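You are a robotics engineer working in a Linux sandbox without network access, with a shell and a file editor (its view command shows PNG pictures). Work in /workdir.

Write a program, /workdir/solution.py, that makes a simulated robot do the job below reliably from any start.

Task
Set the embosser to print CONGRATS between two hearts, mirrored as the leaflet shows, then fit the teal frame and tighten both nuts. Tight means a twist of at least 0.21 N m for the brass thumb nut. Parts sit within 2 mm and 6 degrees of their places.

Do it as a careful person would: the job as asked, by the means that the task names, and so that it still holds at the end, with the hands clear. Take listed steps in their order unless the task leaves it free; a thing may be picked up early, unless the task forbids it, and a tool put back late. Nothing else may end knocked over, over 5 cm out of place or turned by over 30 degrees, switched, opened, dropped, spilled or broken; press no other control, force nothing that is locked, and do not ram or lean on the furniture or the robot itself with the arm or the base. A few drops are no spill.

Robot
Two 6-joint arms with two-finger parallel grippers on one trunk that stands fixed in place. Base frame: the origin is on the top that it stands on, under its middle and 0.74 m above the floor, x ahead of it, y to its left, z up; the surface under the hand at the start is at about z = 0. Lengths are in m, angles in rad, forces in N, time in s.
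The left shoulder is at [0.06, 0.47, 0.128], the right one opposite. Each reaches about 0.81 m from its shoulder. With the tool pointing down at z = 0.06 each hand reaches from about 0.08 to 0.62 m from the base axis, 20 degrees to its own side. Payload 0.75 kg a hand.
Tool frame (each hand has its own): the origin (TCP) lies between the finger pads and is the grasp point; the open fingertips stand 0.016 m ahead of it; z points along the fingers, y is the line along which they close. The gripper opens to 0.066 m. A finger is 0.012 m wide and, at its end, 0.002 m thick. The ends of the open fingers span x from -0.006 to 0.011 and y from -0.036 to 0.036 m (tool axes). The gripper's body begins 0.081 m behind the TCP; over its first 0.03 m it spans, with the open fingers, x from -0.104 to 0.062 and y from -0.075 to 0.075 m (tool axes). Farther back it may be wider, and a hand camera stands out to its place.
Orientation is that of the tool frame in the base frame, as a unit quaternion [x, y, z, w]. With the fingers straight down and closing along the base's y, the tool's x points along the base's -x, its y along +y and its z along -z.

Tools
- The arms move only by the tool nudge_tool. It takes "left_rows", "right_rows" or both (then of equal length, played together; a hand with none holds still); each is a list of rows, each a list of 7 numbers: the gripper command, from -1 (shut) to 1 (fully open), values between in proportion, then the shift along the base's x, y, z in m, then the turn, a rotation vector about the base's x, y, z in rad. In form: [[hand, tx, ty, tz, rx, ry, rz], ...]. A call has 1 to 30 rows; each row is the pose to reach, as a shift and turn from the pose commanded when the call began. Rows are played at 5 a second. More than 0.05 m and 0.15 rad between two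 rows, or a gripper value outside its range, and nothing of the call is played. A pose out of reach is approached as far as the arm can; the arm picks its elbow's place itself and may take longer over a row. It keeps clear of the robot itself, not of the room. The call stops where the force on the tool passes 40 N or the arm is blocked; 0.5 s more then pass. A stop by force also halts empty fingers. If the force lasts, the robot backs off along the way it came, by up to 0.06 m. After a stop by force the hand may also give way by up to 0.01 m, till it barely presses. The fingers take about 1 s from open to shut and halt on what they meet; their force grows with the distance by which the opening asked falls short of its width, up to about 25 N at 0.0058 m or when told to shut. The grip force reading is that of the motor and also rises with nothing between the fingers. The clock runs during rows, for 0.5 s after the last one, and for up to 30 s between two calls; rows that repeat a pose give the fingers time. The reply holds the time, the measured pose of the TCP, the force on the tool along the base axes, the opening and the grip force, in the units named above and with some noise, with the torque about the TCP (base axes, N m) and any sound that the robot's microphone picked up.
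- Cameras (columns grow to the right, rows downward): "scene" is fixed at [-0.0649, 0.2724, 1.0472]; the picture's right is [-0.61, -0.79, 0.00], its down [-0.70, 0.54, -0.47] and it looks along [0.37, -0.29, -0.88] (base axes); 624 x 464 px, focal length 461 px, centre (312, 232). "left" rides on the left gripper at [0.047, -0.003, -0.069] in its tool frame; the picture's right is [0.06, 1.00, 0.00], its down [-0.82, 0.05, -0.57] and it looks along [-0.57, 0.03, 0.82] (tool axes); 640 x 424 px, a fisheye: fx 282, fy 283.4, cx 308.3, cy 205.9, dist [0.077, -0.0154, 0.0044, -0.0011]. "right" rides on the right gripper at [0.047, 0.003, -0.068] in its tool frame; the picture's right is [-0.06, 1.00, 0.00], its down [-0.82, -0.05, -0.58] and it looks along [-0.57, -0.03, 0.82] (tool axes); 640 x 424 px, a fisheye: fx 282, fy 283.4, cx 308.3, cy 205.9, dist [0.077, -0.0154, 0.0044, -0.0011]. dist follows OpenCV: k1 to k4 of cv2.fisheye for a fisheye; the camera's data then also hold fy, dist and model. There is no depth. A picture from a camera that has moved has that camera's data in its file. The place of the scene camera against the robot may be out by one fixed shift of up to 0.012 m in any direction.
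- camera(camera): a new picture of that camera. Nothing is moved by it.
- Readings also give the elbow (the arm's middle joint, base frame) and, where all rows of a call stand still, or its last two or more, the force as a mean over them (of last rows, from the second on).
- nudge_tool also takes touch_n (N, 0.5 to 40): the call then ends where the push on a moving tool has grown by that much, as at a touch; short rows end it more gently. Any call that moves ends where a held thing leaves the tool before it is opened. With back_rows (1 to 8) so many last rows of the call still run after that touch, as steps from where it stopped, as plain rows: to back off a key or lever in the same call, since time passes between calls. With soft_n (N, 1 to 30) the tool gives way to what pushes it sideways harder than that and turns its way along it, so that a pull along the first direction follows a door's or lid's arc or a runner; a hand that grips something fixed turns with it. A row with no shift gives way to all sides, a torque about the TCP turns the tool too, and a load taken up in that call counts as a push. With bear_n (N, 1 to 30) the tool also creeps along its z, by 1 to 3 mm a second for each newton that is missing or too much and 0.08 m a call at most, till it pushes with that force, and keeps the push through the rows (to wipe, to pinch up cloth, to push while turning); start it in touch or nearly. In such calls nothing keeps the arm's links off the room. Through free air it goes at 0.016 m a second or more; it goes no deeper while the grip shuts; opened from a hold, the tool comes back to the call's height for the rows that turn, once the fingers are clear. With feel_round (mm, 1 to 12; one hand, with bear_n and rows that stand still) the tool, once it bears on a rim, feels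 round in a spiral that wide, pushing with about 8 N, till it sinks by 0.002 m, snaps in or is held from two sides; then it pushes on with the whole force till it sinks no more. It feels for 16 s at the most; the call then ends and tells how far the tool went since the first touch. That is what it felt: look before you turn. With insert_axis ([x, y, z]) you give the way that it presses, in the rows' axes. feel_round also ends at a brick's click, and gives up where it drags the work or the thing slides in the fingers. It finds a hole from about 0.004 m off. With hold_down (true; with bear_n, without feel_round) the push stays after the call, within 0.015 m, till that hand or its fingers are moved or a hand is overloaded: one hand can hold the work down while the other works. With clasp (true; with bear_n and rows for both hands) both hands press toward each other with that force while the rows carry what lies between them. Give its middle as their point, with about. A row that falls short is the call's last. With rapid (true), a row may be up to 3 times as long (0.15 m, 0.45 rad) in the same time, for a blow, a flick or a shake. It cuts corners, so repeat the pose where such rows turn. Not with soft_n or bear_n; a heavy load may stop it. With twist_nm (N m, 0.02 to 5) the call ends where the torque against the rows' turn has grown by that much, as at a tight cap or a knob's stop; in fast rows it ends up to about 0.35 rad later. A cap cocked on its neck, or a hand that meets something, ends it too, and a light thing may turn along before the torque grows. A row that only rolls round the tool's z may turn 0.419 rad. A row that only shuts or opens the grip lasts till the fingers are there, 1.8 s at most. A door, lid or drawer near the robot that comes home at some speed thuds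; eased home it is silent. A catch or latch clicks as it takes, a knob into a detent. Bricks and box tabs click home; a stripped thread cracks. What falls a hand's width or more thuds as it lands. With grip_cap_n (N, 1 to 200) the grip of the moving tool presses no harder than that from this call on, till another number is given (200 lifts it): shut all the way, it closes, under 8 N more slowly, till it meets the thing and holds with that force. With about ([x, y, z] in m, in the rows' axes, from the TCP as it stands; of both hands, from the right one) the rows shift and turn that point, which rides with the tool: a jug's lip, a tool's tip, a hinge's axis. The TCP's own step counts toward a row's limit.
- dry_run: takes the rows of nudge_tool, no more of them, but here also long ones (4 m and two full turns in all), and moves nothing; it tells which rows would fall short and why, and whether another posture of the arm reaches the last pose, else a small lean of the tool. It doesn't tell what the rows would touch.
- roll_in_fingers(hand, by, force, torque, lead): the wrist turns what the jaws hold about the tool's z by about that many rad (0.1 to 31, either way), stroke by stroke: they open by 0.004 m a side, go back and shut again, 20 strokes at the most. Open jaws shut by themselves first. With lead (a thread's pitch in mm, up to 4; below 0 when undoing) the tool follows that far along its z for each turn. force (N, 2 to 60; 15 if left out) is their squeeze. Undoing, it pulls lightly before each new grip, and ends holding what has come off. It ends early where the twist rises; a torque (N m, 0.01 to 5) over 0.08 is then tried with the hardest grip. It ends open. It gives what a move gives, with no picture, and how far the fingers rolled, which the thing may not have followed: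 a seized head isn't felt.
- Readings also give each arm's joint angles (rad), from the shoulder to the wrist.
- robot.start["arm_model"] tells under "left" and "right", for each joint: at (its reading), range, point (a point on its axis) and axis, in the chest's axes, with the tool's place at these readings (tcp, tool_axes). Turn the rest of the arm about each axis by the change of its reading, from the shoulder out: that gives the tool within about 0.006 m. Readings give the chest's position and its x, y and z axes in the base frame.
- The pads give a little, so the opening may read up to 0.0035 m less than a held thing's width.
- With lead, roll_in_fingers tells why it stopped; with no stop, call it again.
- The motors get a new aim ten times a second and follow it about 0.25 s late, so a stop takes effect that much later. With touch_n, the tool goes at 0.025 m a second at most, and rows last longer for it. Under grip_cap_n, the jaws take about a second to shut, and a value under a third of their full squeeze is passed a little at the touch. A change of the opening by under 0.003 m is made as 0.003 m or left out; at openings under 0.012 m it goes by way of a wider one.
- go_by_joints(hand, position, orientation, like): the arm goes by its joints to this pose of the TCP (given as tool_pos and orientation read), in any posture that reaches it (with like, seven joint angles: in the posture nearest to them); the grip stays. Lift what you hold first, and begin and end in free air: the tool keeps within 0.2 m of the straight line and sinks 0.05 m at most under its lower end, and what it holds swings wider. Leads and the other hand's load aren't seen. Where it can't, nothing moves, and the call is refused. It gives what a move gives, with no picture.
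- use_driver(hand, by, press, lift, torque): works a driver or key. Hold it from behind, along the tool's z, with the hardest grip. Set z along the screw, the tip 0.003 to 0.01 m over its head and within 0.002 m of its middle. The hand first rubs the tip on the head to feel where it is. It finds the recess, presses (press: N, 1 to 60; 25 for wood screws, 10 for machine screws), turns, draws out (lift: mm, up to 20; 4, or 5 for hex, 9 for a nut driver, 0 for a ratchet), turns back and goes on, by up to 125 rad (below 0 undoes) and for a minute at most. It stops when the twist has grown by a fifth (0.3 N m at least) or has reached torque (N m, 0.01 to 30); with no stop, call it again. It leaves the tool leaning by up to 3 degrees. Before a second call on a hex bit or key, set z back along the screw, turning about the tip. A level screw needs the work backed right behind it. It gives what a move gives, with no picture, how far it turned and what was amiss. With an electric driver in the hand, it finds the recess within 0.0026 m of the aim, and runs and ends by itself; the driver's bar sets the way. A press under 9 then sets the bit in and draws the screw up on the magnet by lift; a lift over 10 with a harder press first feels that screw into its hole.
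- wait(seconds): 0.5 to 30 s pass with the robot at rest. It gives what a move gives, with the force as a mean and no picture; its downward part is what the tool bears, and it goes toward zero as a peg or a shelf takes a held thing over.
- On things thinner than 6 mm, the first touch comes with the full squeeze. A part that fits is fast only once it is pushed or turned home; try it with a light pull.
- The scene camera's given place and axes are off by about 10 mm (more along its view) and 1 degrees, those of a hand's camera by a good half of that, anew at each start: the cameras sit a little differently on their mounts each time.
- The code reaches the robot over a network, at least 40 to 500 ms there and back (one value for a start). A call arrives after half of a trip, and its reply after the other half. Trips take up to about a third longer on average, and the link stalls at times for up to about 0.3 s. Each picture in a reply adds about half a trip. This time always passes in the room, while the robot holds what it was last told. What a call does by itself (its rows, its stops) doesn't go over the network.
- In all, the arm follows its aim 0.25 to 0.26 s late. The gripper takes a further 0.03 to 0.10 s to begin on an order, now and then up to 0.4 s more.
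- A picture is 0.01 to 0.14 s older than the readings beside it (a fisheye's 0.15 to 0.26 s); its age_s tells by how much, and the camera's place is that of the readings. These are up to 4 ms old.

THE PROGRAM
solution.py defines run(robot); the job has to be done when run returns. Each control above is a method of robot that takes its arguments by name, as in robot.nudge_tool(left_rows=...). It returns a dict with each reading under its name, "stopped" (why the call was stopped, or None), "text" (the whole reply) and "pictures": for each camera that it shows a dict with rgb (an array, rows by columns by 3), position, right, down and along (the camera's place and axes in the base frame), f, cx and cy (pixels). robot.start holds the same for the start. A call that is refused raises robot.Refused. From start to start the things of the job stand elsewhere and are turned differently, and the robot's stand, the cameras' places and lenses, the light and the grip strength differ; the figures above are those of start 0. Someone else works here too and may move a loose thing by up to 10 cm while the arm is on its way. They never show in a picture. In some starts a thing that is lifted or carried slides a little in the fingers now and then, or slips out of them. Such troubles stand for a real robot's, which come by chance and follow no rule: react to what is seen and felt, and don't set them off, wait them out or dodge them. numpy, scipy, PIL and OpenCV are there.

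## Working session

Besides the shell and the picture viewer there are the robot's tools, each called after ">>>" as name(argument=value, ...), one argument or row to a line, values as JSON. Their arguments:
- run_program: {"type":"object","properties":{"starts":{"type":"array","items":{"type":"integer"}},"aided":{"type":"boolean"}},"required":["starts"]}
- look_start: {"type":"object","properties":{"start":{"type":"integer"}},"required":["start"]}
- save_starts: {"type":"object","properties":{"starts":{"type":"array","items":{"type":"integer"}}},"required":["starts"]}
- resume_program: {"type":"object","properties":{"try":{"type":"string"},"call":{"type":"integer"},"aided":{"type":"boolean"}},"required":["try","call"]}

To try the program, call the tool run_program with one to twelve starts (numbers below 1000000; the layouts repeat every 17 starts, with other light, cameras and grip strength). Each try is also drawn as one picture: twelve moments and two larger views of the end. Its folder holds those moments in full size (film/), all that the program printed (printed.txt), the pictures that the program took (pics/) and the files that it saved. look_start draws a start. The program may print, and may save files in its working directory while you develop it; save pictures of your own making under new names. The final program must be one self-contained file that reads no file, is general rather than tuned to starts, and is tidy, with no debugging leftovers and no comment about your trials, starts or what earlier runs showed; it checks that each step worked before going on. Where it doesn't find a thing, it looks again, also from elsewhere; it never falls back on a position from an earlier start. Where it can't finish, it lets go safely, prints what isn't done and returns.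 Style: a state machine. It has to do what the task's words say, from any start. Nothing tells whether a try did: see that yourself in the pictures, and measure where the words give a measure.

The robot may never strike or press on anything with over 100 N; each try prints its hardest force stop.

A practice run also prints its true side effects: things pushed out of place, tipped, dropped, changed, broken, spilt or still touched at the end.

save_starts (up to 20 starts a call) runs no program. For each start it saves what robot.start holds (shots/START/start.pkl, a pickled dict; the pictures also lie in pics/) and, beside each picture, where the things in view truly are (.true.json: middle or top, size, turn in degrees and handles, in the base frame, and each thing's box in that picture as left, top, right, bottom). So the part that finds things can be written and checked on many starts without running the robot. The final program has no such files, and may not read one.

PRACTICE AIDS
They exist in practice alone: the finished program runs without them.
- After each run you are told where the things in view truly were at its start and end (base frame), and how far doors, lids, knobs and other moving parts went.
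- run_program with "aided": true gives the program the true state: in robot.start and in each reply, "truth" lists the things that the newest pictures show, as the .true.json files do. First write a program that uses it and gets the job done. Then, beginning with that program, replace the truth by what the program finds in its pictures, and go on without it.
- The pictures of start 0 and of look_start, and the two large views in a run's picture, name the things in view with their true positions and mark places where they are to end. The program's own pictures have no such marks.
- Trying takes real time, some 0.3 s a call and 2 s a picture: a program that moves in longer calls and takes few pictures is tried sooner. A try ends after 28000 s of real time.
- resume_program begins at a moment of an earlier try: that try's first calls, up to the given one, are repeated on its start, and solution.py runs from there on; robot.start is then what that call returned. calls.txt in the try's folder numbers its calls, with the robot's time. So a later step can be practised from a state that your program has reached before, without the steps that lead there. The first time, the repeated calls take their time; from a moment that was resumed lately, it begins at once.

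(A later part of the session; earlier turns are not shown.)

```bash
cd /workdir; sed -n 1,270p src/f_scene.py
```

```text
# ---------------------------------------------------------------- finding things

TABLE = np.array([[0.0, -0.7], [0.68, 0.32]])       # the part of the top that is searched
CELLS = np.stack(np.meshgrid(*[np.arange(*ends, 0.02) for ends in TABLE.T], [0.02], indexing="ij"), -1)[:, :, 0]
SLIDE = spread(*mm(0.5, 0.2, 2), 0.004, 0.008, 0.004)       # how a thing may move between the fingers
NUDGE = on_table(2 * MM, 0.01)                              # and on the table
# the larger moves that are tried where a thing fits badly: each a step from its believed pose, and a doubt
SHOVES = [(shift(x), on_table(3 * MM, 0.02)) for x in mm(0, -7, 7, -14, 14, -21, 21)]


def slips(thing):
    """The like for a held thing, which may also swivel between the pads."""
    pads = inv(thing.local) @ shift(z=10 * MM)
    return [(pads @ pose(rot(Y_AXIS * angle)) @ inv(pads), 4 * SLIDE + anyhow(1.5 * MM, 0.06))
            for angle in (0, 0.2, -0.2, 0.4, -0.4, 0.6, -0.6, 0.8, -0.8)]


def closeness(point, radius):
    return np.exp(-0.5 * np.sum((CELLS - point)[..., :2] ** 2, -1) / radius ** 2)


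def corners(box):
    B, lo, hi = box
    return apply(B, list(itertools.product(*zip(lo, hi))))


# how well a patch of colour matches a part, and the share of its outline that shows; a fallen nut has no fit
Sighting = collections.namedtuple("Sighting", "score share kind outline fit pose")


class View:
    """A picture of a hand camera, with that hand's fingers masked out."""

    def __init__(self, arm, rgb):
        self.arm, self.photo = arm, Photo(rgb, arm.lens)
        self.hulls = [apply(arm.pose(), hull) for hull in finger_hulls(arm.opening)]
        self.photo.clear &= ~self.silhouette(self.hulls, 2)
        self.seen, self.attempts = set(), {}

    def eye(self):
        return self.arm.camera.position()

    def belies(self, thing):
        """Whether much of the thing should have shown, and little of it did."""
        fit = self.attempts.get(thing)
        return fit is not None and len(fit.error) > 50 and fit.share < 0.4

    def pixels(self, points):
        return self.arm.lens.project(apply(inv(self.arm.camera.pose()), points))

    def silhouette(self, hulls, margin):
        mask = np.zeros(self.arm.lens.shape, np.uint8)
        for hull in hulls:
            dense = np.linspace(hull[:, None], hull[None], 8).reshape(-1, 3)
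            cv2.fillConvexPoly(mask, cv2.convexHull(np.round(self.pixels(dense)).astype(np.int32)), 1)
        return cv2.dilate(mask, np.ones((2 * margin + 1,) * 2, np.uint8)) > 0

    def sharpness(self, points):
        """Pixels to the millimetre on a level surface, along its foreshortened way."""
        way = self.eye() - points
        return self.arm.lens.f[0] * MM * way[..., 2] / np.sum(way ** 2, -1)

    def on_level(self, rays, z):
        rays = rays @ self.arm.camera.pose()[:3, :3].T
        eye = self.eye()
        return eye + rays * ((z - eye[2]) / np.minimum(rays[..., 2:], -0.05))

    def blobs(self, channel, threshold, skip=None, share=0.45):
        """For each patch of colour: the rays of its core, and whether all of it is in sight."""
        value = cv2.GaussianBlur(self.photo.channels[channel], (0, 0), 0.8)
        clear = self.photo.clear if skip is None else self.photo.clear & ~skip
        inner = cv2.erode(clear.astype(np.uint8), np.ones((3, 3), np.uint8), borderValue=0) > 0
        _, labels, stats, _ = cv2.connectedComponentsWithStats(((value > threshold) & clear).astype(np.uint8))
        for label in np.flatnonzero(stats[1:, 4] > 25) + 1:
            u, v, w, h = stats[label, :4]
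            window = np.s_[v:v + h, u:u + w]
            core = labels[window] == label
            core &= value[window] > share * np.percentile(value[window][core], 90)
            yield self.arm.lens.grid[window][core], bool(inner[window][core].all())

    def sweep(self, outline, low, high, yaws, cell):
        """The pose on the table, between two corners, at which the outline best agrees with the picture."""
        rows = outline.rows[outline.rows[:, 6:8].any(1)]
        pad = math.ceil(np.linalg.norm(rows[:, :2], axis=1).max() / cell) + 1
        nx, ny = np.ceil(np.subtract(high, low) / cell).astype(int)
        grid = (np.moveaxis(np.mgrid[-pad:nx + pad, -pad:ny + pad, :1], 0, -1)[:, :, 0]) * cell + np.r_[low, 0]
        heights, channel, slopes = rows[:, 2].round(2), CHANNELS[int(rows[0, 12])], {}
        for z in np.unique(heights):
            uv = self.pixels(grid + z * UP)
            slope = np.array(np.gradient(cv2.GaussianBlur(self.photo.sample(channel, uv), (0, 0), 0.7)))
            slopes[z] = slope / (np.hypot(*slope) + 0.03) * self.photo.shows(uv)
        found = []
        for yaw in yaws:
            R, score = rot(UP * yaw), np.zeros((nx, ny), np.float32)
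            for row, z in zip(rows, heights):
                i, j = np.round((R @ row[:3])[:2] / cell).astype(int) + pad
                rising, part = unit((R @ row[6:9])[:2]), slopes[z][:, i:i + nx, j:j + ny]
                score += rising[0] * part[0] + rising[1] * part[1]
            i, j = np.unravel_index(score.argmax(), score.shape)
            found.append((score[i, j], flat(low[0] + i * cell, low[1] + j * cell, yaw)))
        return max(found, key=lambda entry: entry[0])[1]


class Lies:
    """The ways in which a nut may lie: upright, upside down, on its collar's rim, on its knurl, or leaning."""

    def __init__(self):
        ways = [(0, 0), (180, 0), *itertools.product((46, 90, 68, 112, 135, 162), range(0, 360, 10))]
        self.poses = np.array([flat(0, 0, heading * DEG) @ lying(Y_AXIS * tilt * DEG) for tilt, heading in ways])
        self.leaning = np.array([tilt not in (0, 46, 90, 180) for tilt, _ in ways])

    def _about_middle(self, points):
        return np.einsum("hij,nj->hni", self.poses[:, :3, :3], points - MIDDLE)

    def _silhouettes(self, view, points, z):
        """For each way: where the nut's middle would be, and by how much its silhouette would miss the points'."""
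        eye = view.eye()
        sight = unit(points.mean(0) - eye)
        across = unit(np.cross(sight, X_AXIS))
        axes = np.stack([across, np.cross(sight, across), sight], 1)

        def reaches(cloud):
            local = (cloud - eye) @ axes
            return (local[..., :2] / local[..., 2:] @ RING[:, :2].T).max(-2)

        distances = (z + self.poses[:, 2] @ np.r_[MIDDLE, 1] - eye[2])[:, None] / sight[2]
        middles = eye + distances * sight
        misses = distances * (reaches(points) - reaches(middles[:, None] + self._about_middle(NUT_RIMS)))
        misses += 0.2 * MM + distances / view.arm.lens.f[0]     # a patch of colour is about a pixel too small
        aside = misses @ RING * 2 / len(RING)
        misses -= aside @ RING.T
        aside = aside @ axes.T
        return middles + aside - aside[:, 2:] * sight / sight[2], np.sqrt(misses.var(1) + 0.3 * misses.mean(1) ** 2)

    def fallen(self, view, points, z, bore_shows):
        """How well, and at what pose, a fallen nut on a level at z explains a patch of brass; None if no better
        than an upright one. The end that faces the camera should show its bore; only the top end is flat."""
        middles, misses = self._silhouettes(view, points, z)
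        facing = self.poses[:, :3, 2] @ unit(view.eye() - points.mean(0))
        rings = np.vstack([radius * RING for radius in mm(2.4, 5.3, 10)])
        ends = np.where(facing[:, None, None] > 0, *map(self._about_middle, (rings + NUT_HEIGHT * UP, rings)))
        bore, inner, outer = np.hsplit(view.photo.sample("light", view.pixels(middles[:, None] + ends)), 3)
        uneven = np.abs(np.mean(np.hsplit(outer - inner, 2), 0)).mean(1)
        flaws = 1 - np.clip((inner - bore) / 0.3, -1, 1).mean(1) + np.maximum(3 * np.sign(facing) * (uneven - 0.1), 0)
        plain = np.minimum(np.abs(facing) / 0.6, 1) ** 2
        costs = misses / MM + 0.2 * self.leaning + plain * flaws + (1 - plain) * (1 if bore_shows else 0.35)
        best = costs.argmin()
        if misses[best] > 0.65 * MM or costs[best] > min(1.15, costs[0] - 0.2):
            return None
        R = self.poses[best, :3, :3]
        return 1 - costs[best] / 2, pose(R, middles[best] - R @ MIDDLE)


def extent(points):
    """Middle, short side, long side and the long side's direction of the rectangle round some points."""
    middle, sides, angle = cv2.minAreaRect((points[:, :2] / MM).astype(np.float32))
    return mm(*middle), min(sides) * MM, max(sides) * MM, (angle + 90 * (sides[1] > sides[0])) * DEG


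def across_the_table(T):
    """The same pose of a symmetric bar, with its x axis to the robot's right."""
    return T if T[1, 0] < 0 else T @ flat(0, 0, math.pi)


class Scene:
    """The things on the table, as the hand cameras have seen them."""

    YAWS = np.arange(48) * 7.5 * DEG

    def __init__(self, robot):
        self.belief = Belief()
        self.arms = [Arm(robot, side, self.belief) for side in ("right", "left")]
        self.glyphs = {letter: Glyph(letter) for letter in STROKES}
        self.templates = np.array([[standard(glyph.drawn(1.15 * Glyph.PATCH @ rot(UP * yaw) + glyph.middle))
                                    for yaw in self.YAWS] for glyph in self.glyphs.values()])
        self.nut_outline, self.lies = nut_outline(), Lies()
        self.nut_lost = False               # from then on a nut may have fallen over
        self.rail = self.frame = self.leaflet = None
        self.parts = []                     # tiles and nuts
        self.clutter = []                   # boxes round other things that may stand tall
        self.unseen = np.ones(CELLS.shape[:2])      # for each cell of the table: how likely it hides a part
        self.visits = np.zeros(CELLS.shape[:2])     # and how often it has been searched since a part went missing
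        for arm in self.arms:
            self.measure_mount(arm, robot.start["pictures"][arm.side]["rgb"])

    def things(self):
        return [thing for thing in (self.rail, self.frame, self.leaflet, *self.parts) if thing]

    def loose(self):
        return [part for part in self.parts if part.carrier is None]

    def forget(self, thing):
        """The thing is not where it was believed to be, but it will not be far."""
        if thing is self.frame:
            self.frame = None
        elif thing in self.parts:
            self.parts.remove(thing)
            self.nut_lost |= thing.kind == "nut"
            self.unseen += 10 * closeness(thing.position(), 0.07)
            self.visits *= 1 - closeness(thing.position(), 0.1)
        thing.put(thing.pose(), np.eye(6))

    def likeliest_hiding_place(self):
        """The middle of the stretch of table that most needs a look."""
        cells = CELLS.reshape(-1, 3)
        covered = hidden(cells, 100 * UP, self.clutter + self.leaflet.boxes()).reshape(self.unseen.shape)
        score = cv2.GaussianBlur(self.unseen * ~covered, (0, 0), 2.2, borderType=cv2.BORDER_CONSTANT)
        target = cells[np.argmax(score * 0.3 ** self.visits)]
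        self.visits += closeness(target, 0.05)
        return target

    def pin_frame(self, home):
        """On its studs the frame has next to no play, and the countersinks of its holes show."""
        self.frame.put(self.rail.pose() @ home, spread(*mm(0.3, 0.3, 0.1), 0.001, 0.0005, 0.002), self.rail)
        self.frame.outline = frame_outline(4.5 * MM)

    def doubt_heading(self, arm):
        """One arm alone cannot tell an error of its first joint from a turn of all things about that joint."""
        way, twist = np.eye(len(self.belief.cov))[arm.slot.start], arm.sensitivity()[:, arm.slot.start]
        for thing in self.things():
            way[thing.slot] = adjoint(inv(thing.pose())) @ twist
        self.belief.cov += (1.3 * DEG) ** 2 * np.outer(way, way)

    # -- following known things

    def measure_mount(self, arm, rgb):
        """Finds how the camera sits on its hand, from the fingers that it sees."""
        fingers = Thing(self.belief, "fingers", finger_outline(arm.opening), np.eye(4), anyhow(0.2 * MM, 0.002), arm)
        T, H = self.belief.expect(fingers, arm.camera)
        photo, best = Photo(rgb, arm.lens), None
        for leap in sorted(itertools.product(mm(0, -8, 8), mm(0, -8, 8), mm(0, -11, 11, -22, 22)), key=np.linalg.norm):
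            fit = fit_outline(photo, fingers.outline, shift(*leap) @ T, H @ self.belief.cov @ H.T, starts=300)
            if fit and (best is None or fit.count * fit.share > best.count * best.share):
                best = fit
            if best and best.share > 0.93 and best.count > 115:
                break
        if best and best.share > 0.6:
            self.belief.absorb(fingers, arm.camera, best)

    def riders(self, view, carrier):
        """The things that ride on the carrier and are large enough in the picture to be measured."""
        return [thing for thing in self.things()
                if thing.carrier is carrier and (thing is self.frame or view.sharpness(thing.position()) > 1)]

    def blockers(self, thing, T, riders):
        """The boxes of other things that may hide the thing at T, in its axes."""
        others = [other for other in self.things() if other not in (thing, self.rail, *riders)]
        if thing in self.parts:
            others = [other for other in others
                      if other not in self.parts or np.linalg.norm(other.position() - T[:3, 3]) < 0.12]
        return moved_boxes([box for other in others for box in other.boxes()], inv(T))

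    def fit(self, view, thing, leap=np.eye(4), extra=0.0, starts=80, riders=()):
        T, H = self.belief.expect(thing, view.arm.camera)
        cov = 2 * H @ self.belief.cov @ H.T + anyhow(0.15 * MM, 0.001) + extra
        outline = thing.outline
        for rider in riders:
            outline = outline.joined(rider.outline, rider.local)
        blockers = self.blockers(thing, thing.pose() @ leap, riders)
        fit = fit_outline(view.photo, outline, T @ leap, cov, blockers, starts=starts)
        glyph = thing.carrier in self.arms and self.glyphs.get(thing.kind)
        if fit and glyph and glyph.likeness(view.photo, fit.T) < 0.72:
            fit.count = fit.share = 0       # seen edge-on, any letter's outline would fit any straight edge
        return fit

    def track(self, view, thing, stray=0.0, leaps=(), share=0.55, count=30, riders=()):
        """Measures a thing near where it is believed to be: it may have strayed a little, or made one of the leaps.
        Together with its riders it is measured only roughly, but no single edge can mislead."""
```

```bash
cd /workdir; sed -n 271,530p src/f_scene.py
```

```text
        fit = self.fit(view, thing, extra=stray, riders=riders)
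        if fit and (fit.share < (share if thing.carrier in self.arms else 0.8) or fit.share_of(ACROSS, 1.0) < 0.5):
            to_beat = fit.count + 4
            for leap, cov in leaps:
                other = self.fit(view, thing, leap, cov, riders=riders)
                if other and other.count > to_beat and other.share > fit.share + 0.03:
                    fit, stray, to_beat = other, cov, other.count
        view.attempts[thing] = fit
        if not fit or fit.share < share or fit.count < count:
            return
        T, H = self.belief.expect(thing, view.arm.camera)
        surprise, expected = pose_to_step(inv(T) @ fit.T), H @ self.belief.cov @ H.T + anyhow(0.15 * MM, 0.003)
        if np.any(stray) and surprise @ np.linalg.solve(expected, surprise) > 25:
            thing.doubt(stray + np.outer(surprise, surprise))
        self.belief.absorb(thing, view.arm.camera, fit, 4 if riders else 1)
        view.seen.add(thing)

    def observe(self, arm):
        """Takes a picture and brings everything that it shows up to date."""
        view = View(arm, arm.snap())
        riders = self.riders(view, self.rail) if self.rail else []
        if riders:
            self.track(view, self.rail, NUDGE, SHOVES, riders=riders)
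        for thing in self.things():
            if thing.carrier in self.arms:
                thing.doubt(SLIDE / 40)
                self.track(view, thing, SLIDE, slips(thing), share=0.5 if thing.kind in self.glyphs else 0.62)
            elif thing in riders and thing is not self.frame:
                thing.doubt(on_table(0.05 * MM, 0.002))
                self.track(view, thing, on_table(0.5 * MM, 0.02), share=0.62, count=20)
            elif thing in riders or riders and thing is self.rail:
                self.track(view, thing)
            elif thing in (self.rail, self.frame):
                self.track(view, thing, NUDGE, SHOVES)
        if self.leaflet:
            self.find_parts(view)
        return view

    def _best_of(self, view, thing, guesses, share, count, across=0):
        """Puts the thing at the guess (a pose and a doubt) that fits best, if any fits well."""
        before, riders, fits = thing.pose(), self.riders(view, thing), []
        for guess, cov in guesses:
            thing.put(guess, cov)
            fits.append((self.fit(view, thing, starts=300, riders=riders), guess, cov))
        fits = [(fit, guess, cov) for fit, guess, cov in fits
                if fit and fit.share > share and fit.count > count and fit.count_of(ACROSS) >= across]
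        if not fits:
            thing.put(before, on_table(0.01, 0.05))
            return False
        enough = 0.97 * max(fit.count * fit.share for fit, _, _ in fits)
        fit, guess, cov = next(entry for entry in fits if entry[0].count * entry[0].share >= enough)
        thing.put(guess, 4 * cov)
        self.belief.absorb(thing, view.arm.camera, fit, 4 if riders else 1)
        self.track(view, thing)
        return True

    # -- finding the large things

    @staticmethod
    def _teal_bars(view, z):
        """The poses that the frame may have, if it lies at this height."""
        for rays, whole in view.blobs("teal", 0.3):
            middle, width, length, yaw = extent(view.on_level(rays, z + FRAME_HEIGHT))
            if 0.03 < width < 0.085 and 0.22 < length < 0.42:
                slack = 0 if whole else max(0.32 - length, 0) / 2
                yield from (across_the_table(flat(*middle, yaw, z) @ shift(x)) for x in {-slack, 0, slack})

    def find_frame(self, view):
        """At first the frame lies on the table. If it is lost later, it may lie on other things, and tilted."""
        frame = self.frame or Thing(self.belief, "frame", frame_outline(), np.eye(4), np.eye(6))
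        level, tilted = on_table(0.02, 0.06), spread(0.02, 0.02, 0.01, 0.12, 0.06, 0.06)
        ways = [(0, level), (RAIL_TOP, level), (RAIL_TOP, tilted), (STUD_TOP, tilted)][:4 if self.rail else 1]
        if self._best_of(view, frame, [(T, cov) for z, cov in ways for T in self._teal_bars(view, z)], 0.65, 80):
            self.frame = frame
            return True
        return False

    def find_rail(self, view):
        rail = self.rail or Thing(self.belief, "rail", rail_outline(), np.eye(4), np.eye(6))
        if self.frame.carrier is rail:
            guesses = [(T @ shift(z=-RAIL_TOP), on_table(0.02, 0.06)) for T in self._teal_bars(view, RAIL_TOP)]
        else:
            best = view.sweep(rail.outline, (0.1, -0.5), (0.58, 0.2), np.arange(-120, -59, 2) * DEG, 2 * MM)
            guesses = [(best @ shift(k * POCKET_PITCH), on_table(3 * MM, 0.02)) for k in (-1, 0, 1)]
        if self._best_of(view, rail, guesses, 0.65, 100):
            self.rail = rail
            return True
        return False

    def find_leaflet(self, view):
        """Measures the leaflet. If it does not show where it is believed to be, looks for its foot and a side edge."""
        known = self.leaflet
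        if known:
            self.track(view, known)
        if known not in view.seen:
            self.leaflet, leaflet = None, Thing(self.belief, "leaflet", leaflet_outline(), np.eye(4), np.eye(6))
            behind = max(bar.position()[0] for bar in (self.rail, self.frame) if bar and not bar.carrier) + 0.025
            yaws = np.arange(-102, -77, 2) * DEG
            best = view.sweep(leaflet.outline, (behind, -0.45), (behind + 0.2, 0.15), yaws, 4 * MM)
            found = self._best_of(view, leaflet, [(best, spread(*mm(8, 4, 1), 0.03, 0.002, 0.02))], 0.75, 35, 10)
            self.leaflet = leaflet if found else known
        return self.leaflet in view.seen

    # -- finding tiles and nuts

    def _try_pose(self, view, outline, T, turn_sigma):
        """Fits a part that stands at about T; gives the fit and the pose that it finds."""
        camera = view.arm.camera.pose()
        reach = np.linalg.norm(T[:3, 3] - camera[:3, 3])
        cov = spread(*np.array([0.008, 0.008, 0.005]) * (reach + 0.08), 0.006, 0.006, turn_sigma)
        near = [box for thing in self.parts if 0.015 < np.linalg.norm(thing.position() - T[:3, 3]) < 0.07
                for box in thing.boxes()]
        fit = fit_outline(view.photo, outline, inv(camera) @ T, cov, moved_boxes(near, inv(T)), starts=12)
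        return fit, fit and camera @ fit.T

    def _read_tile(self, view, points, z):
        middle = points.mean(0)
        scores = self.templates @ standard(view.photo.sample("red", view.pixels(middle + 1.15 * Glyph.PATCH)))
        best = None
        for index in np.argsort(-scores.max(1))[:3]:
            if scores[index].max() < max(0.55, scores.max() - 0.1):
                break
            glyph = list(self.glyphs.values())[index]
            guess = flat(*middle[:2], self.YAWS[scores[index].argmax()], z) @ shift(*-glyph.middle)
            fit, T = self._try_pose(view, glyph.outline, guess, 0.12)
            if fit and glyph.letter == "O":
                fit, T = max((self._try_pose(view, glyph.outline, guess @ flat(0, 0, turn * DEG), 0.15)
                              for turn in range(0, 180, 22)), key=lambda entry: entry[0].count if entry[0] else 0)
            if fit and fit.share_of(BODY) > 0.3:
                likeness = glyph.likeness(view.photo, fit.T)
                if likeness > 0.75 and (best is None or likeness > best.score):
                    best = Sighting(likeness, fit.share, glyph.letter, glyph.outline, fit, T)
        return best

    def _read_upright_nut(self, view, points, z):
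        fit, T = self._try_pose(view, self.nut_outline, flat(*extent(points)[0], 0, z), 0.001)
        if not fit or fit.share_of(BODY) < 0.6:
            return None
        uv = view.arm.lens.project(apply(fit.T, mm(1.5, 8)[:, None, None] * RING + NUT_HEIGHT * UP))
        bore, face = np.median(view.photo.sample("brass", uv) + view.photo.sample("light", uv), 1)
        return Sighting(fit.share, fit.share, "nut", self.nut_outline, fit, T) if face - bore > 0.15 else None

    def _read_nut(self, view, points, z):
        upright = self._read_upright_nut(view, points, z)
        if self.nut_lost and not hidden(points[:1], 100 * UP, self.clutter, 0.02)[0]:
            if fallen := self.lies.fallen(view, points, z, upright is not None):
                score, T = fallen
                return Sighting(score, 1.0, "nut", Outline(NUT_BOXES), None, T)
        return upright

    def _supports(self, view, ray, height):
        """The heights at which a part that is seen along this ray may stand."""
        heights = [0.0]
        for thing, top, half in ((self.rail, RAIL_TOP, mm(165, 32)), (self.frame, FRAME_HEIGHT, mm(163, 26))):
            if thing and thing.carrier not in self.arms:
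                z = thing.position()[2] + top
                if np.all(np.abs(apply(inv(thing.pose()), view.on_level(ray, z + height))[:2]) < half):
                    heights += [z, POCKET_FLOOR] if thing is self.rail else [z, z + NUT_REST] if thing.carrier else [z]
        return heights

    def _in_plain_sight(self, view, points, but=None):
        boxes = [box for thing in self.things() if thing is not but for box in thing.boxes()] + self.clutter
        return view.photo.shows(view.pixels(points)) & ~hidden(points, view.eye(), boxes, 2 * MM)

    def find_parts(self, view):
        """Updates the loose tiles and nuts from a picture: new ones, moved ones and ones that have gone."""
        skip = view.silhouette([corners(box) for thing in self.things() if thing.carrier or thing is self.leaflet
                                for box in thing.boxes() if thing is not self.frame or thing.carrier is view.arm], 2)
        missed, hints = self.loose(), []
        letters = "red", 0.16, 25.3 * MM, mm(7, 26), self._read_tile
        nuts = "yellow or glare", 0.42, 12 * MM, mm(16, 48), self._read_nut
        for channel, threshold, height, (least, most), read in (letters, nuts):
            for rays, whole in view.blobs(channel, threshold, skip):
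                sightings, places = [], []
                for z in self._supports(view, rays.mean(0), height):
                    points = view.on_level(rays, z + height)
                    _, width, length, _ = extent(points)
                    if least < length < most and view.sharpness(points.mean(0)) > 0.6:
                        places.append(points.mean(0))
                        sightings.append(whole and least < width and read(view, points, z))
                sightings = [sighting for sighting in sightings if sighting]
                if sightings:
                    part = self._note(view, max(sightings, key=lambda sighting: sighting.score + sighting.share))
                    missed = [other for other in missed if other is not part]
                else:
                    hints += places[:1]
        for part in missed:
            box = part.pose(), mm(-14, -14, 18), mm(14, 14, 27)
            if view.sharpness(part.position()) > max(0.8, 0.7 * part.quality) and \
                    self._in_plain_sight(view, corners(box), part).all():
                patch = view.silhouette([corners(box)], 0)
                if part.kind != "nut" or np.sum(view.photo.channels["yellow"][patch] > 0.42) < 20:
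                    self.forget(part)
        self._update_unseen(view, hints)

    def _update_unseen(self, view, hints):
        """What was in plain sight hides nothing, except where a patch of red or brass could not be made out."""
        cells = CELLS.reshape(-1, 3)
        shown = np.all([self._in_plain_sight(view, cells + offset) for offset in
                        mm((17, 0, 8), (-17, 0, 8), (0, 17, 8), (0, -17, 8))], 0) & (view.sharpness(cells) > 0.7)
        self.unseen *= np.where(shown, 0.15, 1).reshape(self.unseen.shape)
        for place in hints:
            if all(np.linalg.norm((place - part.position())[:2]) > 0.02 for part in self.parts):
                self.unseen = np.maximum(self.unseen, 6 * closeness(place, 0.025))

    def _note(self, view, sighting):
        """Adds a part, or brings one up to date. A poor sighting does not overrule a good one."""
        score, share, kind, outline, fit, T = sighting
        quality = score * min(share / 0.8, 1) ** 2 * view.sharpness(T[:3, 3])
        known = [part for part in self.loose() if np.linalg.norm(apply(part.pose() - T, MIDDLE)[:2]) < 0.014]
        part = known[0] if known else Thing(self.belief, kind, outline, T, np.eye(6))
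        if not known:
            self.parts.append(part)
        period = 1e-3 if kind == "nut" else math.pi if kind in SAME_UPSIDE_DOWN else 2 * math.pi
        turn = round(yaw_of(inv(T) @ part.pose()) / period) * period
        T = T @ flat(0, 0, turn)
        step = pose_to_step(inv(part.pose()) @ T)
        same = known and part.kind == kind and np.linalg.norm(step[3:]) < 0.25
        if same and fit and np.linalg.norm(step[:3]) < 2 * MM + 2 * MM / min(quality, part.quality):
            part.doubt(on_table(0.3 * MM, 0.02))
        elif quality > min(0.85 * part.quality, 1.2) or same:
            z = T[2, 3] if T[2, 3] > 5 * MM else 0.0
            part.put(flat(*T[:2, 3], yaw_of(T), z) if fit else T, on_table(0.01, 0.2) + spread(0, 0, z / 10, 0, 0, 0))
            part.quality = 0.0
        else:
            return part
        view.seen.add(part)
        part.kind, part.outline, part.quality = kind, outline, max(part.quality, quality)
        if fit:
            self.belief.absorb(part, view.arm.camera, fit.turned(turn))
        return part

    def doubt_readings(self, parts):
        """One of these parts may have been taken for what it is not."""
        for part in parts:
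            part.quality = min(part.quality, 0.5)
            self.unseen += 3 * closeness(part.position(), 0.025)

    # -- finding what stands in the way

    def find_clutter(self, view):
        """A wooden stand belongs to another kit: tall things stand on it, and beyond it."""
        skip = view.silhouette([corners(box) for box in self.leaflet.boxes()], 4) | (view.photo.channels["red"] > 0.35)
        for rays, _ in view.blobs("yellow", 0.33, skip):
            points = view.on_level(rays, 0.03)
            points = points[(view.eye()[2] - 0.03 > 0.65 * np.linalg.norm(points - view.eye(), axis=1)) &
                            np.all((points[:, :2] > TABLE[0]) & (points[:, :2] < TABLE[1]), 1)]
            if len(points) > 50:
                middle, width, length, yaw = extent(points)
                if width > 0.04 and length > 0.06:
                    away = math.copysign(math.pi / 2, middle[1] - self.rail.position()[1])
                    half, rim = np.array([length, width, 0]) / 2, mm(12, 12, 0)
                    self.clutter += [(flat(*middle, yaw), -half, half + 0.035 * UP),
                                     (flat(*middle, yaw), rim - half, half - rim + 0.115 * UP),
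                                     (flat(*middle, away), mm(70, -60, 0), mm(400, 60, 135))]
```

```bash
cd /workdir; cat src/g_plan.py src/h_steps.py
```

```text
# ---------------------------------------------------------------- keeping clear

PAGE = pose(rot(X_AXIS * (math.pi / 2 - PAGE_LEAN + 0.05)))
SOLID = {
    "rail": [(np.eye(4), mm(-162, -28, 0), mm(162, 28, 20))] +
            [(np.eye(4), mm(x - 4, -4, 0), mm(x + 4, 4, 42)) for x in (-143, 143)],
    "frame": [(np.eye(4), mm(-160, -22, 0), mm(160, 22, 10))],
    "nut": [(flat(0, 0, turn), mm(-13, -8, 0), mm(13, 8, 18)) for turn in np.arange(4) * math.pi / 4],
    # with the leaflet go the wall behind it and the leaflets of the next workplaces
    "leaflet": [(PAGE, mm(a, -30, -150), mm(b, 315, 0)) for a, b in ((-213, 213), (420, 950), (-950, -420))] +
               [(np.eye(4), mm(-1200, 185, 0), mm(1200, 500, 900))],
}
TILE_SOLID = [(np.eye(4), mm(-8.8, -9.5, 0), mm(8.8, 9.5, 26)), (np.eye(4), *TILE_BOXES[1])]
HAND_SOLID = [(np.eye(4), mm(-104, -75, -260), mm(62, 75, -81)), (np.eye(4), mm(-25, -60, -81), mm(62, 60, -40)),
              (np.eye(4), mm(-21, -45, -40), mm(19, 45, 16))]


def rim(xs, ys, z, count):
    """Points round a rectangle, so many to a side."""
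    loop = mm(*[(xs[i], ys[j], z) for i, j in ((0, 0), (0, 1), (1, 1), (1, 0))])
    return np.linspace(loop, np.roll(loop, 1, 0), count, endpoint=False).reshape(-1, 3)


# points on the camera, the gripper's body and the wrist, in the tool frame
HAND_SKIN = np.vstack([rim((35, 62), (-15, 15), -55, 1)] +
                      [rim(*sides, z, 8) for sides in (((-35, 35), (-75, 75)), ((-104, 62), (-35, 35)))
                       for z in (-81, -115)] + [rim((-50, 50), (-50, 50), z, 1) for z in (-160, -210)])


def hand_points(opening):
    """The same together with points on the fingers."""
    fingers = [np.linspace(hull, np.roll(hull, 1, 0), 7).reshape(-1, 3) for hull in finger_hulls(opening)]
    return np.vstack([HAND_SKIN, *fingers])


def leaning(towards, angle):
    """The turn that leans a downward tool so that it points that far towards a level direction."""
    return pose(rot(np.cross(unit([*towards[:2], 0]), UP) * angle))


class Room:
    """The boxes that a hand, and what it holds, has to keep clear of. Alone: the other hand will be out of the way."""

    def __init__(self, scene, arm, but=(), alone=False):
        boxes = [(np.eye(4), mm(-48, -48, 0), mm(48, 48, 95)), (np.eye(4), mm(-45, -30, 0), mm(25, 45, 600))]
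        for other in scene.arms:
            for turn in (0, math.pi / 4):
                base = flat(*other.shoulder[:2], turn)
                boxes += [(base, mm(-95, -40, 0), mm(95, 40, 20)), (base, mm(-40, -95, 0), mm(40, 95, 20)),
                          (base, mm(-45, -45, 0), mm(45, 45, 200))]
            if other is not arm and not alone:
                boxes += moved_boxes(HAND_SOLID, other.pose())
        held = [thing for thing in scene.things() if thing.carrier is arm]
        for thing in scene.things():
            if thing not in held and thing not in but:
                boxes += moved_boxes(SOLID.get(thing.kind, TILE_SOLID), thing.pose())
        boxes += scene.clutter
        self.arm = arm
        self.back = np.array([inv(B) for B, _, _ in boxes])
        self.middle = np.array([(lo + hi) / 2 for _, lo, hi in boxes])
        self.half = np.array([(hi - lo) / 2 for _, lo, hi in boxes])
        self.load = np.zeros((0, 3))
        for thing in held:
            for box in moved_boxes(SOLID.get(thing.kind, TILE_SOLID), thing.local):
                ends = corners(box)
                self.load = np.vstack([self.load, *np.linspace(ends[:4], ends[4:], 40 if thing is scene.frame else 2)])

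    def distances(self, points):
        local = np.einsum("bij,nj->bni", self.back[:, :3, :3], points) + self.back[:, None, :3, 3]
        beyond = np.abs(local - self.middle[:, None]) - self.half[:, None]
        return (np.linalg.norm(np.maximum(beyond, 0), axis=2) + np.minimum(beyond.max(2), 0)).min(0)

    def clearance(self, poses, opening, floor=-0.02):
        """The least distance of the hand and its load from the boxes, and from a level floor."""
        skin = np.vstack([hand_points(opening), self.load])
        return min(min(self.distances(points).min(), points[:, 2].min() - floor)
                   for points in (apply(T, skin) for T in poses))

    def lifted(self, q, rise, pull=0.0):
        """The joints with the tool raised, and drawn towards the shoulder. A tightly folded arm
        lifts away from the shoulder; at full stretch the shoulder alone lifts."""
        T = self.arm.tool_at(q)
        way = (T[:3, 3] - self.arm.shoulder) * (1, 1, 0)
        pull = min(pull, max(np.linalg.norm(way) - 0.22, 0))
        for push in rise * np.array([0, 0.35, 0.7]):
            raised = self.arm.solve(shift(*(rise * UP + (push - pull) * unit(way))) @ T, q, 0.2)
            if raised is not None and fold_margin(raised) > SAFE_FOLD:
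                break
        if raised is None:
            turn = np.array([0, rise / np.linalg.norm(way), 0, 0, 0, 0])
            raised = max(q + turn, q - turn, key=lambda joints: self.arm.tool_at(joints)[2, 3])
        return raised

    def route(self, goal, opening):
        """Legs from where the arm is to the goal: the lowest way that stays well clear, but near its ends."""
        arm, best = self.arm, None

        def room_at(q):
            T = arm.tool_at(q)
            return T[:3, 3], min(self.clearance([T], opening, LETTER_TOP), fold_margin(q) / 8)

        def to_spare(q):
            place, room = room_at(q)
            return room - min(0.012, *(tight - 0.001 + 0.1 * np.linalg.norm(place - end) for end, tight in ends))

        ends = room_at(arm.q), room_at(goal)
        heights = [end[2] for end, _ in ends]
        for rise, pull in itertools.product((0, 0.02, 0.045, 0.08, 0.13, 0.2), (0, 0.07, 0.15)):
            up, over = [self.lifted(q, max(min(heights) + rise - z, 0), pull) for q, z in zip((arm.q, goal), heights)]
            stations = [arm.q, up, over, goal]
            spare = min(to_spare(q) for a, b in zip(stations, stations[1:])
                        for q in np.linspace(a, b, 2 + int(np.abs(b - a) @ [25, 25, 20, 10, 10, 5]))[1:])
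            if best is None or spare > best[0] + 0.002 or spare >= 0:
                best = spare, stations
            if spare >= 0:
                break
        stations = best[1]
        return [list(np.linspace(a, b, 5)[1:]) for a, b in zip(stations, stations[1:]) if np.abs(b - a).max() > 1e-4]

    def vantage(self, target, distance, yaws):
        """Joints at which the camera sees the target above the fingertips, as nearly from above as can be."""
        arm = self.arm
        sight = unit([-math.sin(12 * DEG), 0, math.cos(12 * DEG)])
        for farther, lean, yaw in itertools.product((1, 1.2, 1.45), np.arange(0, 41, 10) * DEG, yaws):
            T = leaning(target - arm.shoulder, lean) @ flat(0, 0, yaw) @ DOWN @ pose(rot(Y_AXIS * 8 * DEG))
            T[:3, 3] = target - T[:3, :3] @ (arm.camera.local[:3, 3] + sight * distance * farther)
            q = arm.solve(T)
            if q is not None and np.linalg.norm((T[:3, 3] - arm.shoulder)[:2]) > 0.16 and \
                    fold_margin(q) > SAFE_FOLD and self.clearance([T], FULL_OPENING) > 0.025:
                return q
        return None


# ---------------------------------------------------------------- the steps, and how to grip for them

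HOVER = 45 * MM
TURNING_OPENING = 38 * MM
THREAD_PITCH = 1 * MM


class Step:
    """One part to be fitted.

    homes: the poses on the rail that count; mouth: how far above its home it begins to engage;
    key points: those that have to be within the slack of their places by then;
    catch: how far into the mouth it is surely engaged; rest: the height to which it then slides by itself.
    """

    def __init__(self, name, kind, homes, mouth, key_points, slack, catch=2.2 * MM, rest=0.0):
        self.name, self.kind, self.homes = name, kind, homes
        self.mouth, self.key_points, self.slack = mouth, np.array(key_points), slack
        self.catch, self.rest = catch, rest
        self.home = self.part = None
        self.may_be_home = self.verified = self.screwed = self.done = False
        self.tries = 0

    def is_home(self, part, raised=0.0):
        """Whether a part that rides on the rail is in its place, or at most so much above it."""
        off = inv(self.home) @ part.local
        heights = apply(off, np.c_[self.key_points, np.zeros(len(self.key_points))])[:, 2]
        square = self.kind == "nut" or abs(yaw_of(off)) < 6 * DEG
        return square and np.linalg.norm(off[:2, 3]) < 2.3 * MM and heights.max() < 1.25 * raised + 2.2 * MM


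def name_of(kind):
    return "heart" if kind == "♥" else kind


def list_steps():
    half_turns = [np.eye(4), flat(0, 0, math.pi)]
    steps = [Step(f"tile {index + 1} ({name_of(letter)})", letter,
                  [pocket(index) @ turn for turn in half_turns[:1 + (letter in SAME_UPSIDE_DOWN)]],
                  RAIL_TOP - POCKET_FLOOR, mm(*itertools.product((-9, 9), (-14, 14))), 0.5 * MM)
             for index, letter in enumerate(WORD)]
    steps.append(Step("the frame", "frame", [shift(z=RAIL_TOP) @ turn for turn in half_turns],
                      STUD_TOP - RAIL_TOP, mm((-143, 0), (143, 0)), 0.55 * MM))
    for side, x in (("right", STUD_X), ("left", -STUD_X)):
        steps.append(Step(f"the {side} nut", "nut",
                          [flat(x, 0, turn, RAIL_TOP + FRAME_HEIGHT) for turn in np.arange(12) * 30 * DEG],
                          STUD_TOP - RAIL_TOP - FRAME_HEIGHT, mm((0, 0)), 0.5 * MM, 3 * MM, NUT_REST))
    return steps


class Jaws:
    """How a kind of part is gripped: its width, the openings to come with, where the pads go, from which sides,
    and how far the tool may lean if the part is to be fitted with that grip."""

    def __init__(self, width, openings, height, offset, turns, fitting_lean=0):
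        self.width, self.openings = width * MM, mm(*openings)
        self.height, self.offset = height * MM, offset * MM
        self.turns, self.fitting_lean = np.array(turns) * DEG, fitting_lean * DEG

    def hold(self, turn, height, lean):
        """The pose of the tool with the pads at this height, leaning about the line that the fingers close on."""
        return flat(0, 0, turn, height) @ pose(rot(Y_AXIS * lean)) @ shift(self.offset, 0, 12 * MM) @ DOWN

    def holds(self, leans):
        """The poses of the tool in the axes of a part that stands, each with a cost and whether it may fit the part."""
        for lean, turn in itertools.product(np.array(leans) * DEG, self.turns):
            yield self.hold(turn, self.height + abs(lean) * 6 * MM, lean), 8 * abs(lean), abs(lean) <= self.fitting_lean

    def righting_holds(self, T):
        """The like for a nut that has fallen over: the holds in which it can be laid down more nearly upright."""
        tilt, heading = tilt_of(T), math.atan2(T[1, 2], T[0, 2])
        middle = inv(T) @ shift(*apply(T, 10.5 * MM * UP))
        for lean in np.array([12, 0, 23, -12, 34, -23]) * DEG:
            for turn in self.turns if tilt > 170 * DEG else (0, math.pi):
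                hold = middle @ self.hold(heading + turn, 0, lean)
                left = tilt_of(laying(hold))
                if left < tilt - 20 * DEG:
                    yield hold, 3 * abs(lean) + 5 * left, False


def laying(hold):
    """The most upright pose in which a nut that is held so can be let go on the table, with the hand clear of it.
    From 12 degrees off, the nut falls into its rest by itself."""
    poses = [lying(hold[:3, 1] * tilt * DEG) for tilt in (0, 12, -12, 46, -46, 90, -90, 102, -102, 180)]
    return next((T for T in poses if (T @ hold)[2, 2] < 0 and -0.72 < (T @ hold)[2, 0] < 0.68), poses[-1])


TILE_JAWS = Jaws(18.5, (38, 32, 27), 15, 2.5, (0, 90, 180, 270))
JAWS = {"frame": Jaws(44, (58, 52), 6.5, 2.5, (0, 180)), "nut": Jaws(28, (46, 40, 35), 7, 4, range(0, 360, 20), 15)}


class Grip:
    def __init__(self, arm, q, hold, opening, direct, cost):
        self.arm, self.q, self.hold, self.opening, self.direct, self.cost = arm, q, hold, opening, direct, cost


def strain(q):
    """A cost for a nearly straight elbow, a tightly folded one, and a wrist that is rolled nearly to its stop."""
    return 12 * max(0.85 - q[2], 0) + 60 * max(SAFE_FOLD - fold_margin(q), 0) + 3 * max(abs(q[5]) - 2.8, 0)


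def best_home(scene, step, arm, hold):
    """The cost of fitting a part that is held so, and the home to take it to; None if the arm cannot.
    The camera should look along the rail: over its empty pockets, or from its end."""
    options = []
    for home in step.homes:
        q = arm.solve(scene.rail.pose() @ shift(z=step.mouth + 4 * MM) @ home @ hold)
        heading = yaw_of(home @ hold @ DOWN)
        if q is not None and (step.kind == "nut" or abs(math.sin(heading)) < 0.3):
            wanted = math.pi if step.kind == "nut" and home[0, 3] > 0 else 0
            options.append((strain(q) + abs(wrap(heading - wanted)), home))
    return min(options, key=lambda option: option[0], default=None)


def plan_grip(scene, step, T, but, leans=(0, 12, -12, 23, -23, 34, -34, 42, -42), shun=()):
    """The best grip on a part that stands at T. A direct one takes it home; any other takes it to a better place."""
    jaws, best = JAWS.get(step.kind, TILE_JAWS), None
    for arm in scene.arms:
        room = Room(scene, arm, but, alone=True)
        for hold, effort, may_finish in jaws.righting_holds(T) if is_fallen(T) else jaws.holds(leans):
            if best and best.cost < effort + (0 if may_finish else 12):
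                continue
            q = arm.solve(T @ hold, roll_slack=0.13)
            if q is None:
                continue
            finish = best_home(scene, step, arm, hold) if may_finish else None
            cost = strain(q) + effort + (finish[0] if finish else 12)
            cost += 0.15 * abs(q[5] - arm.q[5]) + sum(
                15 for tool in shun if np.linalg.norm(gap(tool, arm.tool_at(q)) * [1, 1, 1, 0.02, 0.02, 0.02]) < 0.008)
            if best and cost > best.cost:
                continue
            descent = np.linspace(room.lifted(q, HOVER), q, 4)
            if not arm.can_pass(descent):
                continue
            tools = [arm.tool_at(joints) for joints in descent]
            cost += max(14 - min(room.distances(apply(tool, HAND_SKIN)).min() for tool in tools) / MM, 0)
            for rank, opening in enumerate(jaws.openings):
                clearance = room.clearance(tools, opening)
                total = cost + 0.6 * rank + 0.5 * max(7 - clearance / MM, 0) + 4 * max(2.5 - clearance / MM, 0)
                if clearance > 0 and (best is None or total < best.cost):
                    best = Grip(arm, q, hold, opening, finish is not None, total)
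    return best


def plan_relay(scene, step, arm, part):
    """A free place on the table where the arm can set the part down, and from which a direct grip takes it home
    (a fallen nut: from which it can be righted further)."""
    room, hold = Room(scene, arm, [part]), inv(part.local)
    rest = laying(hold) if part.kind == "nut" else np.eye(4)
    opening = JAWS.get(step.kind, TILE_JAWS).openings[1]
    spots = np.array([(x, y, 0.005) for x in np.arange(0.14, 0.5, 0.015) for y in np.arange(-0.35, 0.12, 0.015)])
    spots = spots[np.linalg.norm((spots - arm.shoulder)[:, :2], axis=1) < 0.66]
    costs = np.linalg.norm(spots - part.position(), axis=1) + 10 * np.maximum(0.05 - room.distances(spots), 0)
    for other in scene.arms:
        costs += 4 * np.maximum(np.linalg.norm((spots - other.shoulder)[:, :2], axis=1) - 0.55, 0)
    found = []
    for spot in spots[np.argsort(costs)[:240:3]]:
        for turn in np.array([0, 45, -45, 90, -90, 135, -135, 180]) * DEG:
            T = flat(*spot[:2], yaw_of(part.pose() @ inv(rest)) + turn) @ rest
            q = arm.solve(T @ hold)
            if q is None or strain(q) > 2 or room.clearance([T @ hold, shift(z=HOVER) @ T @ hold], opening) < 8 * MM:
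                continue
            grip = plan_grip(scene, step, T, [part], leans=(0, 12, -12))
            if grip and (grip.direct or is_fallen(T)):
                found.append((grip.cost + strain(q) + 0.2 * abs(turn), T))
                if found[-1][0] < 2 or len(found) > 12:
                    return min(found, key=lambda entry: entry[0])[1]
    return min(found, key=lambda entry: entry[0])[1] if found else None


def on_nut(nut, lean, heading=0.0):
    """The pose of the tool that turns a nut: on its axis, with the fingertips just under its knurl."""
    return shift(*nut.position() + 12 * MM * UP) @ lean @ flat(0, 0, heading, 8.3 * MM) @ DOWN


def plan_strokes(scene, arm, nut, lean):
    """The joints at which the strokes on a nut begin, and how far each may turn; None if the arm cannot.
    The camera should begin by looking along the rail."""
    room, q = Room(scene, arm, [nut, scene.frame], alone=True), arm.solve(on_nut(nut, lean), roll_slack=1)
    if q is None or q[2] < 0.6:
        return None
    rolls = np.arange(-2.9, 2.95, 0.1)
    starts = [np.r_[q[:5], roll * arm.roll_way[5]] for roll in rolls]
    tools = [arm.tool_at(joints) for joints in starts]
    clear = [room.clearance([T, shift(z=0.02) @ T], TURNING_OPENING) > 4 * MM for T in tools]
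    outward = unit(nut.position() - scene.rail.position())
    for count in (30, 20, 12, 6):
        options = [first for first in range(len(rolls) - count) if all(clear[first:first + count + 1])]
        if options:
            return starts[max(options, key=lambda first: tools[first][:3, 0] @ outward)], count * 0.1
    return None
```

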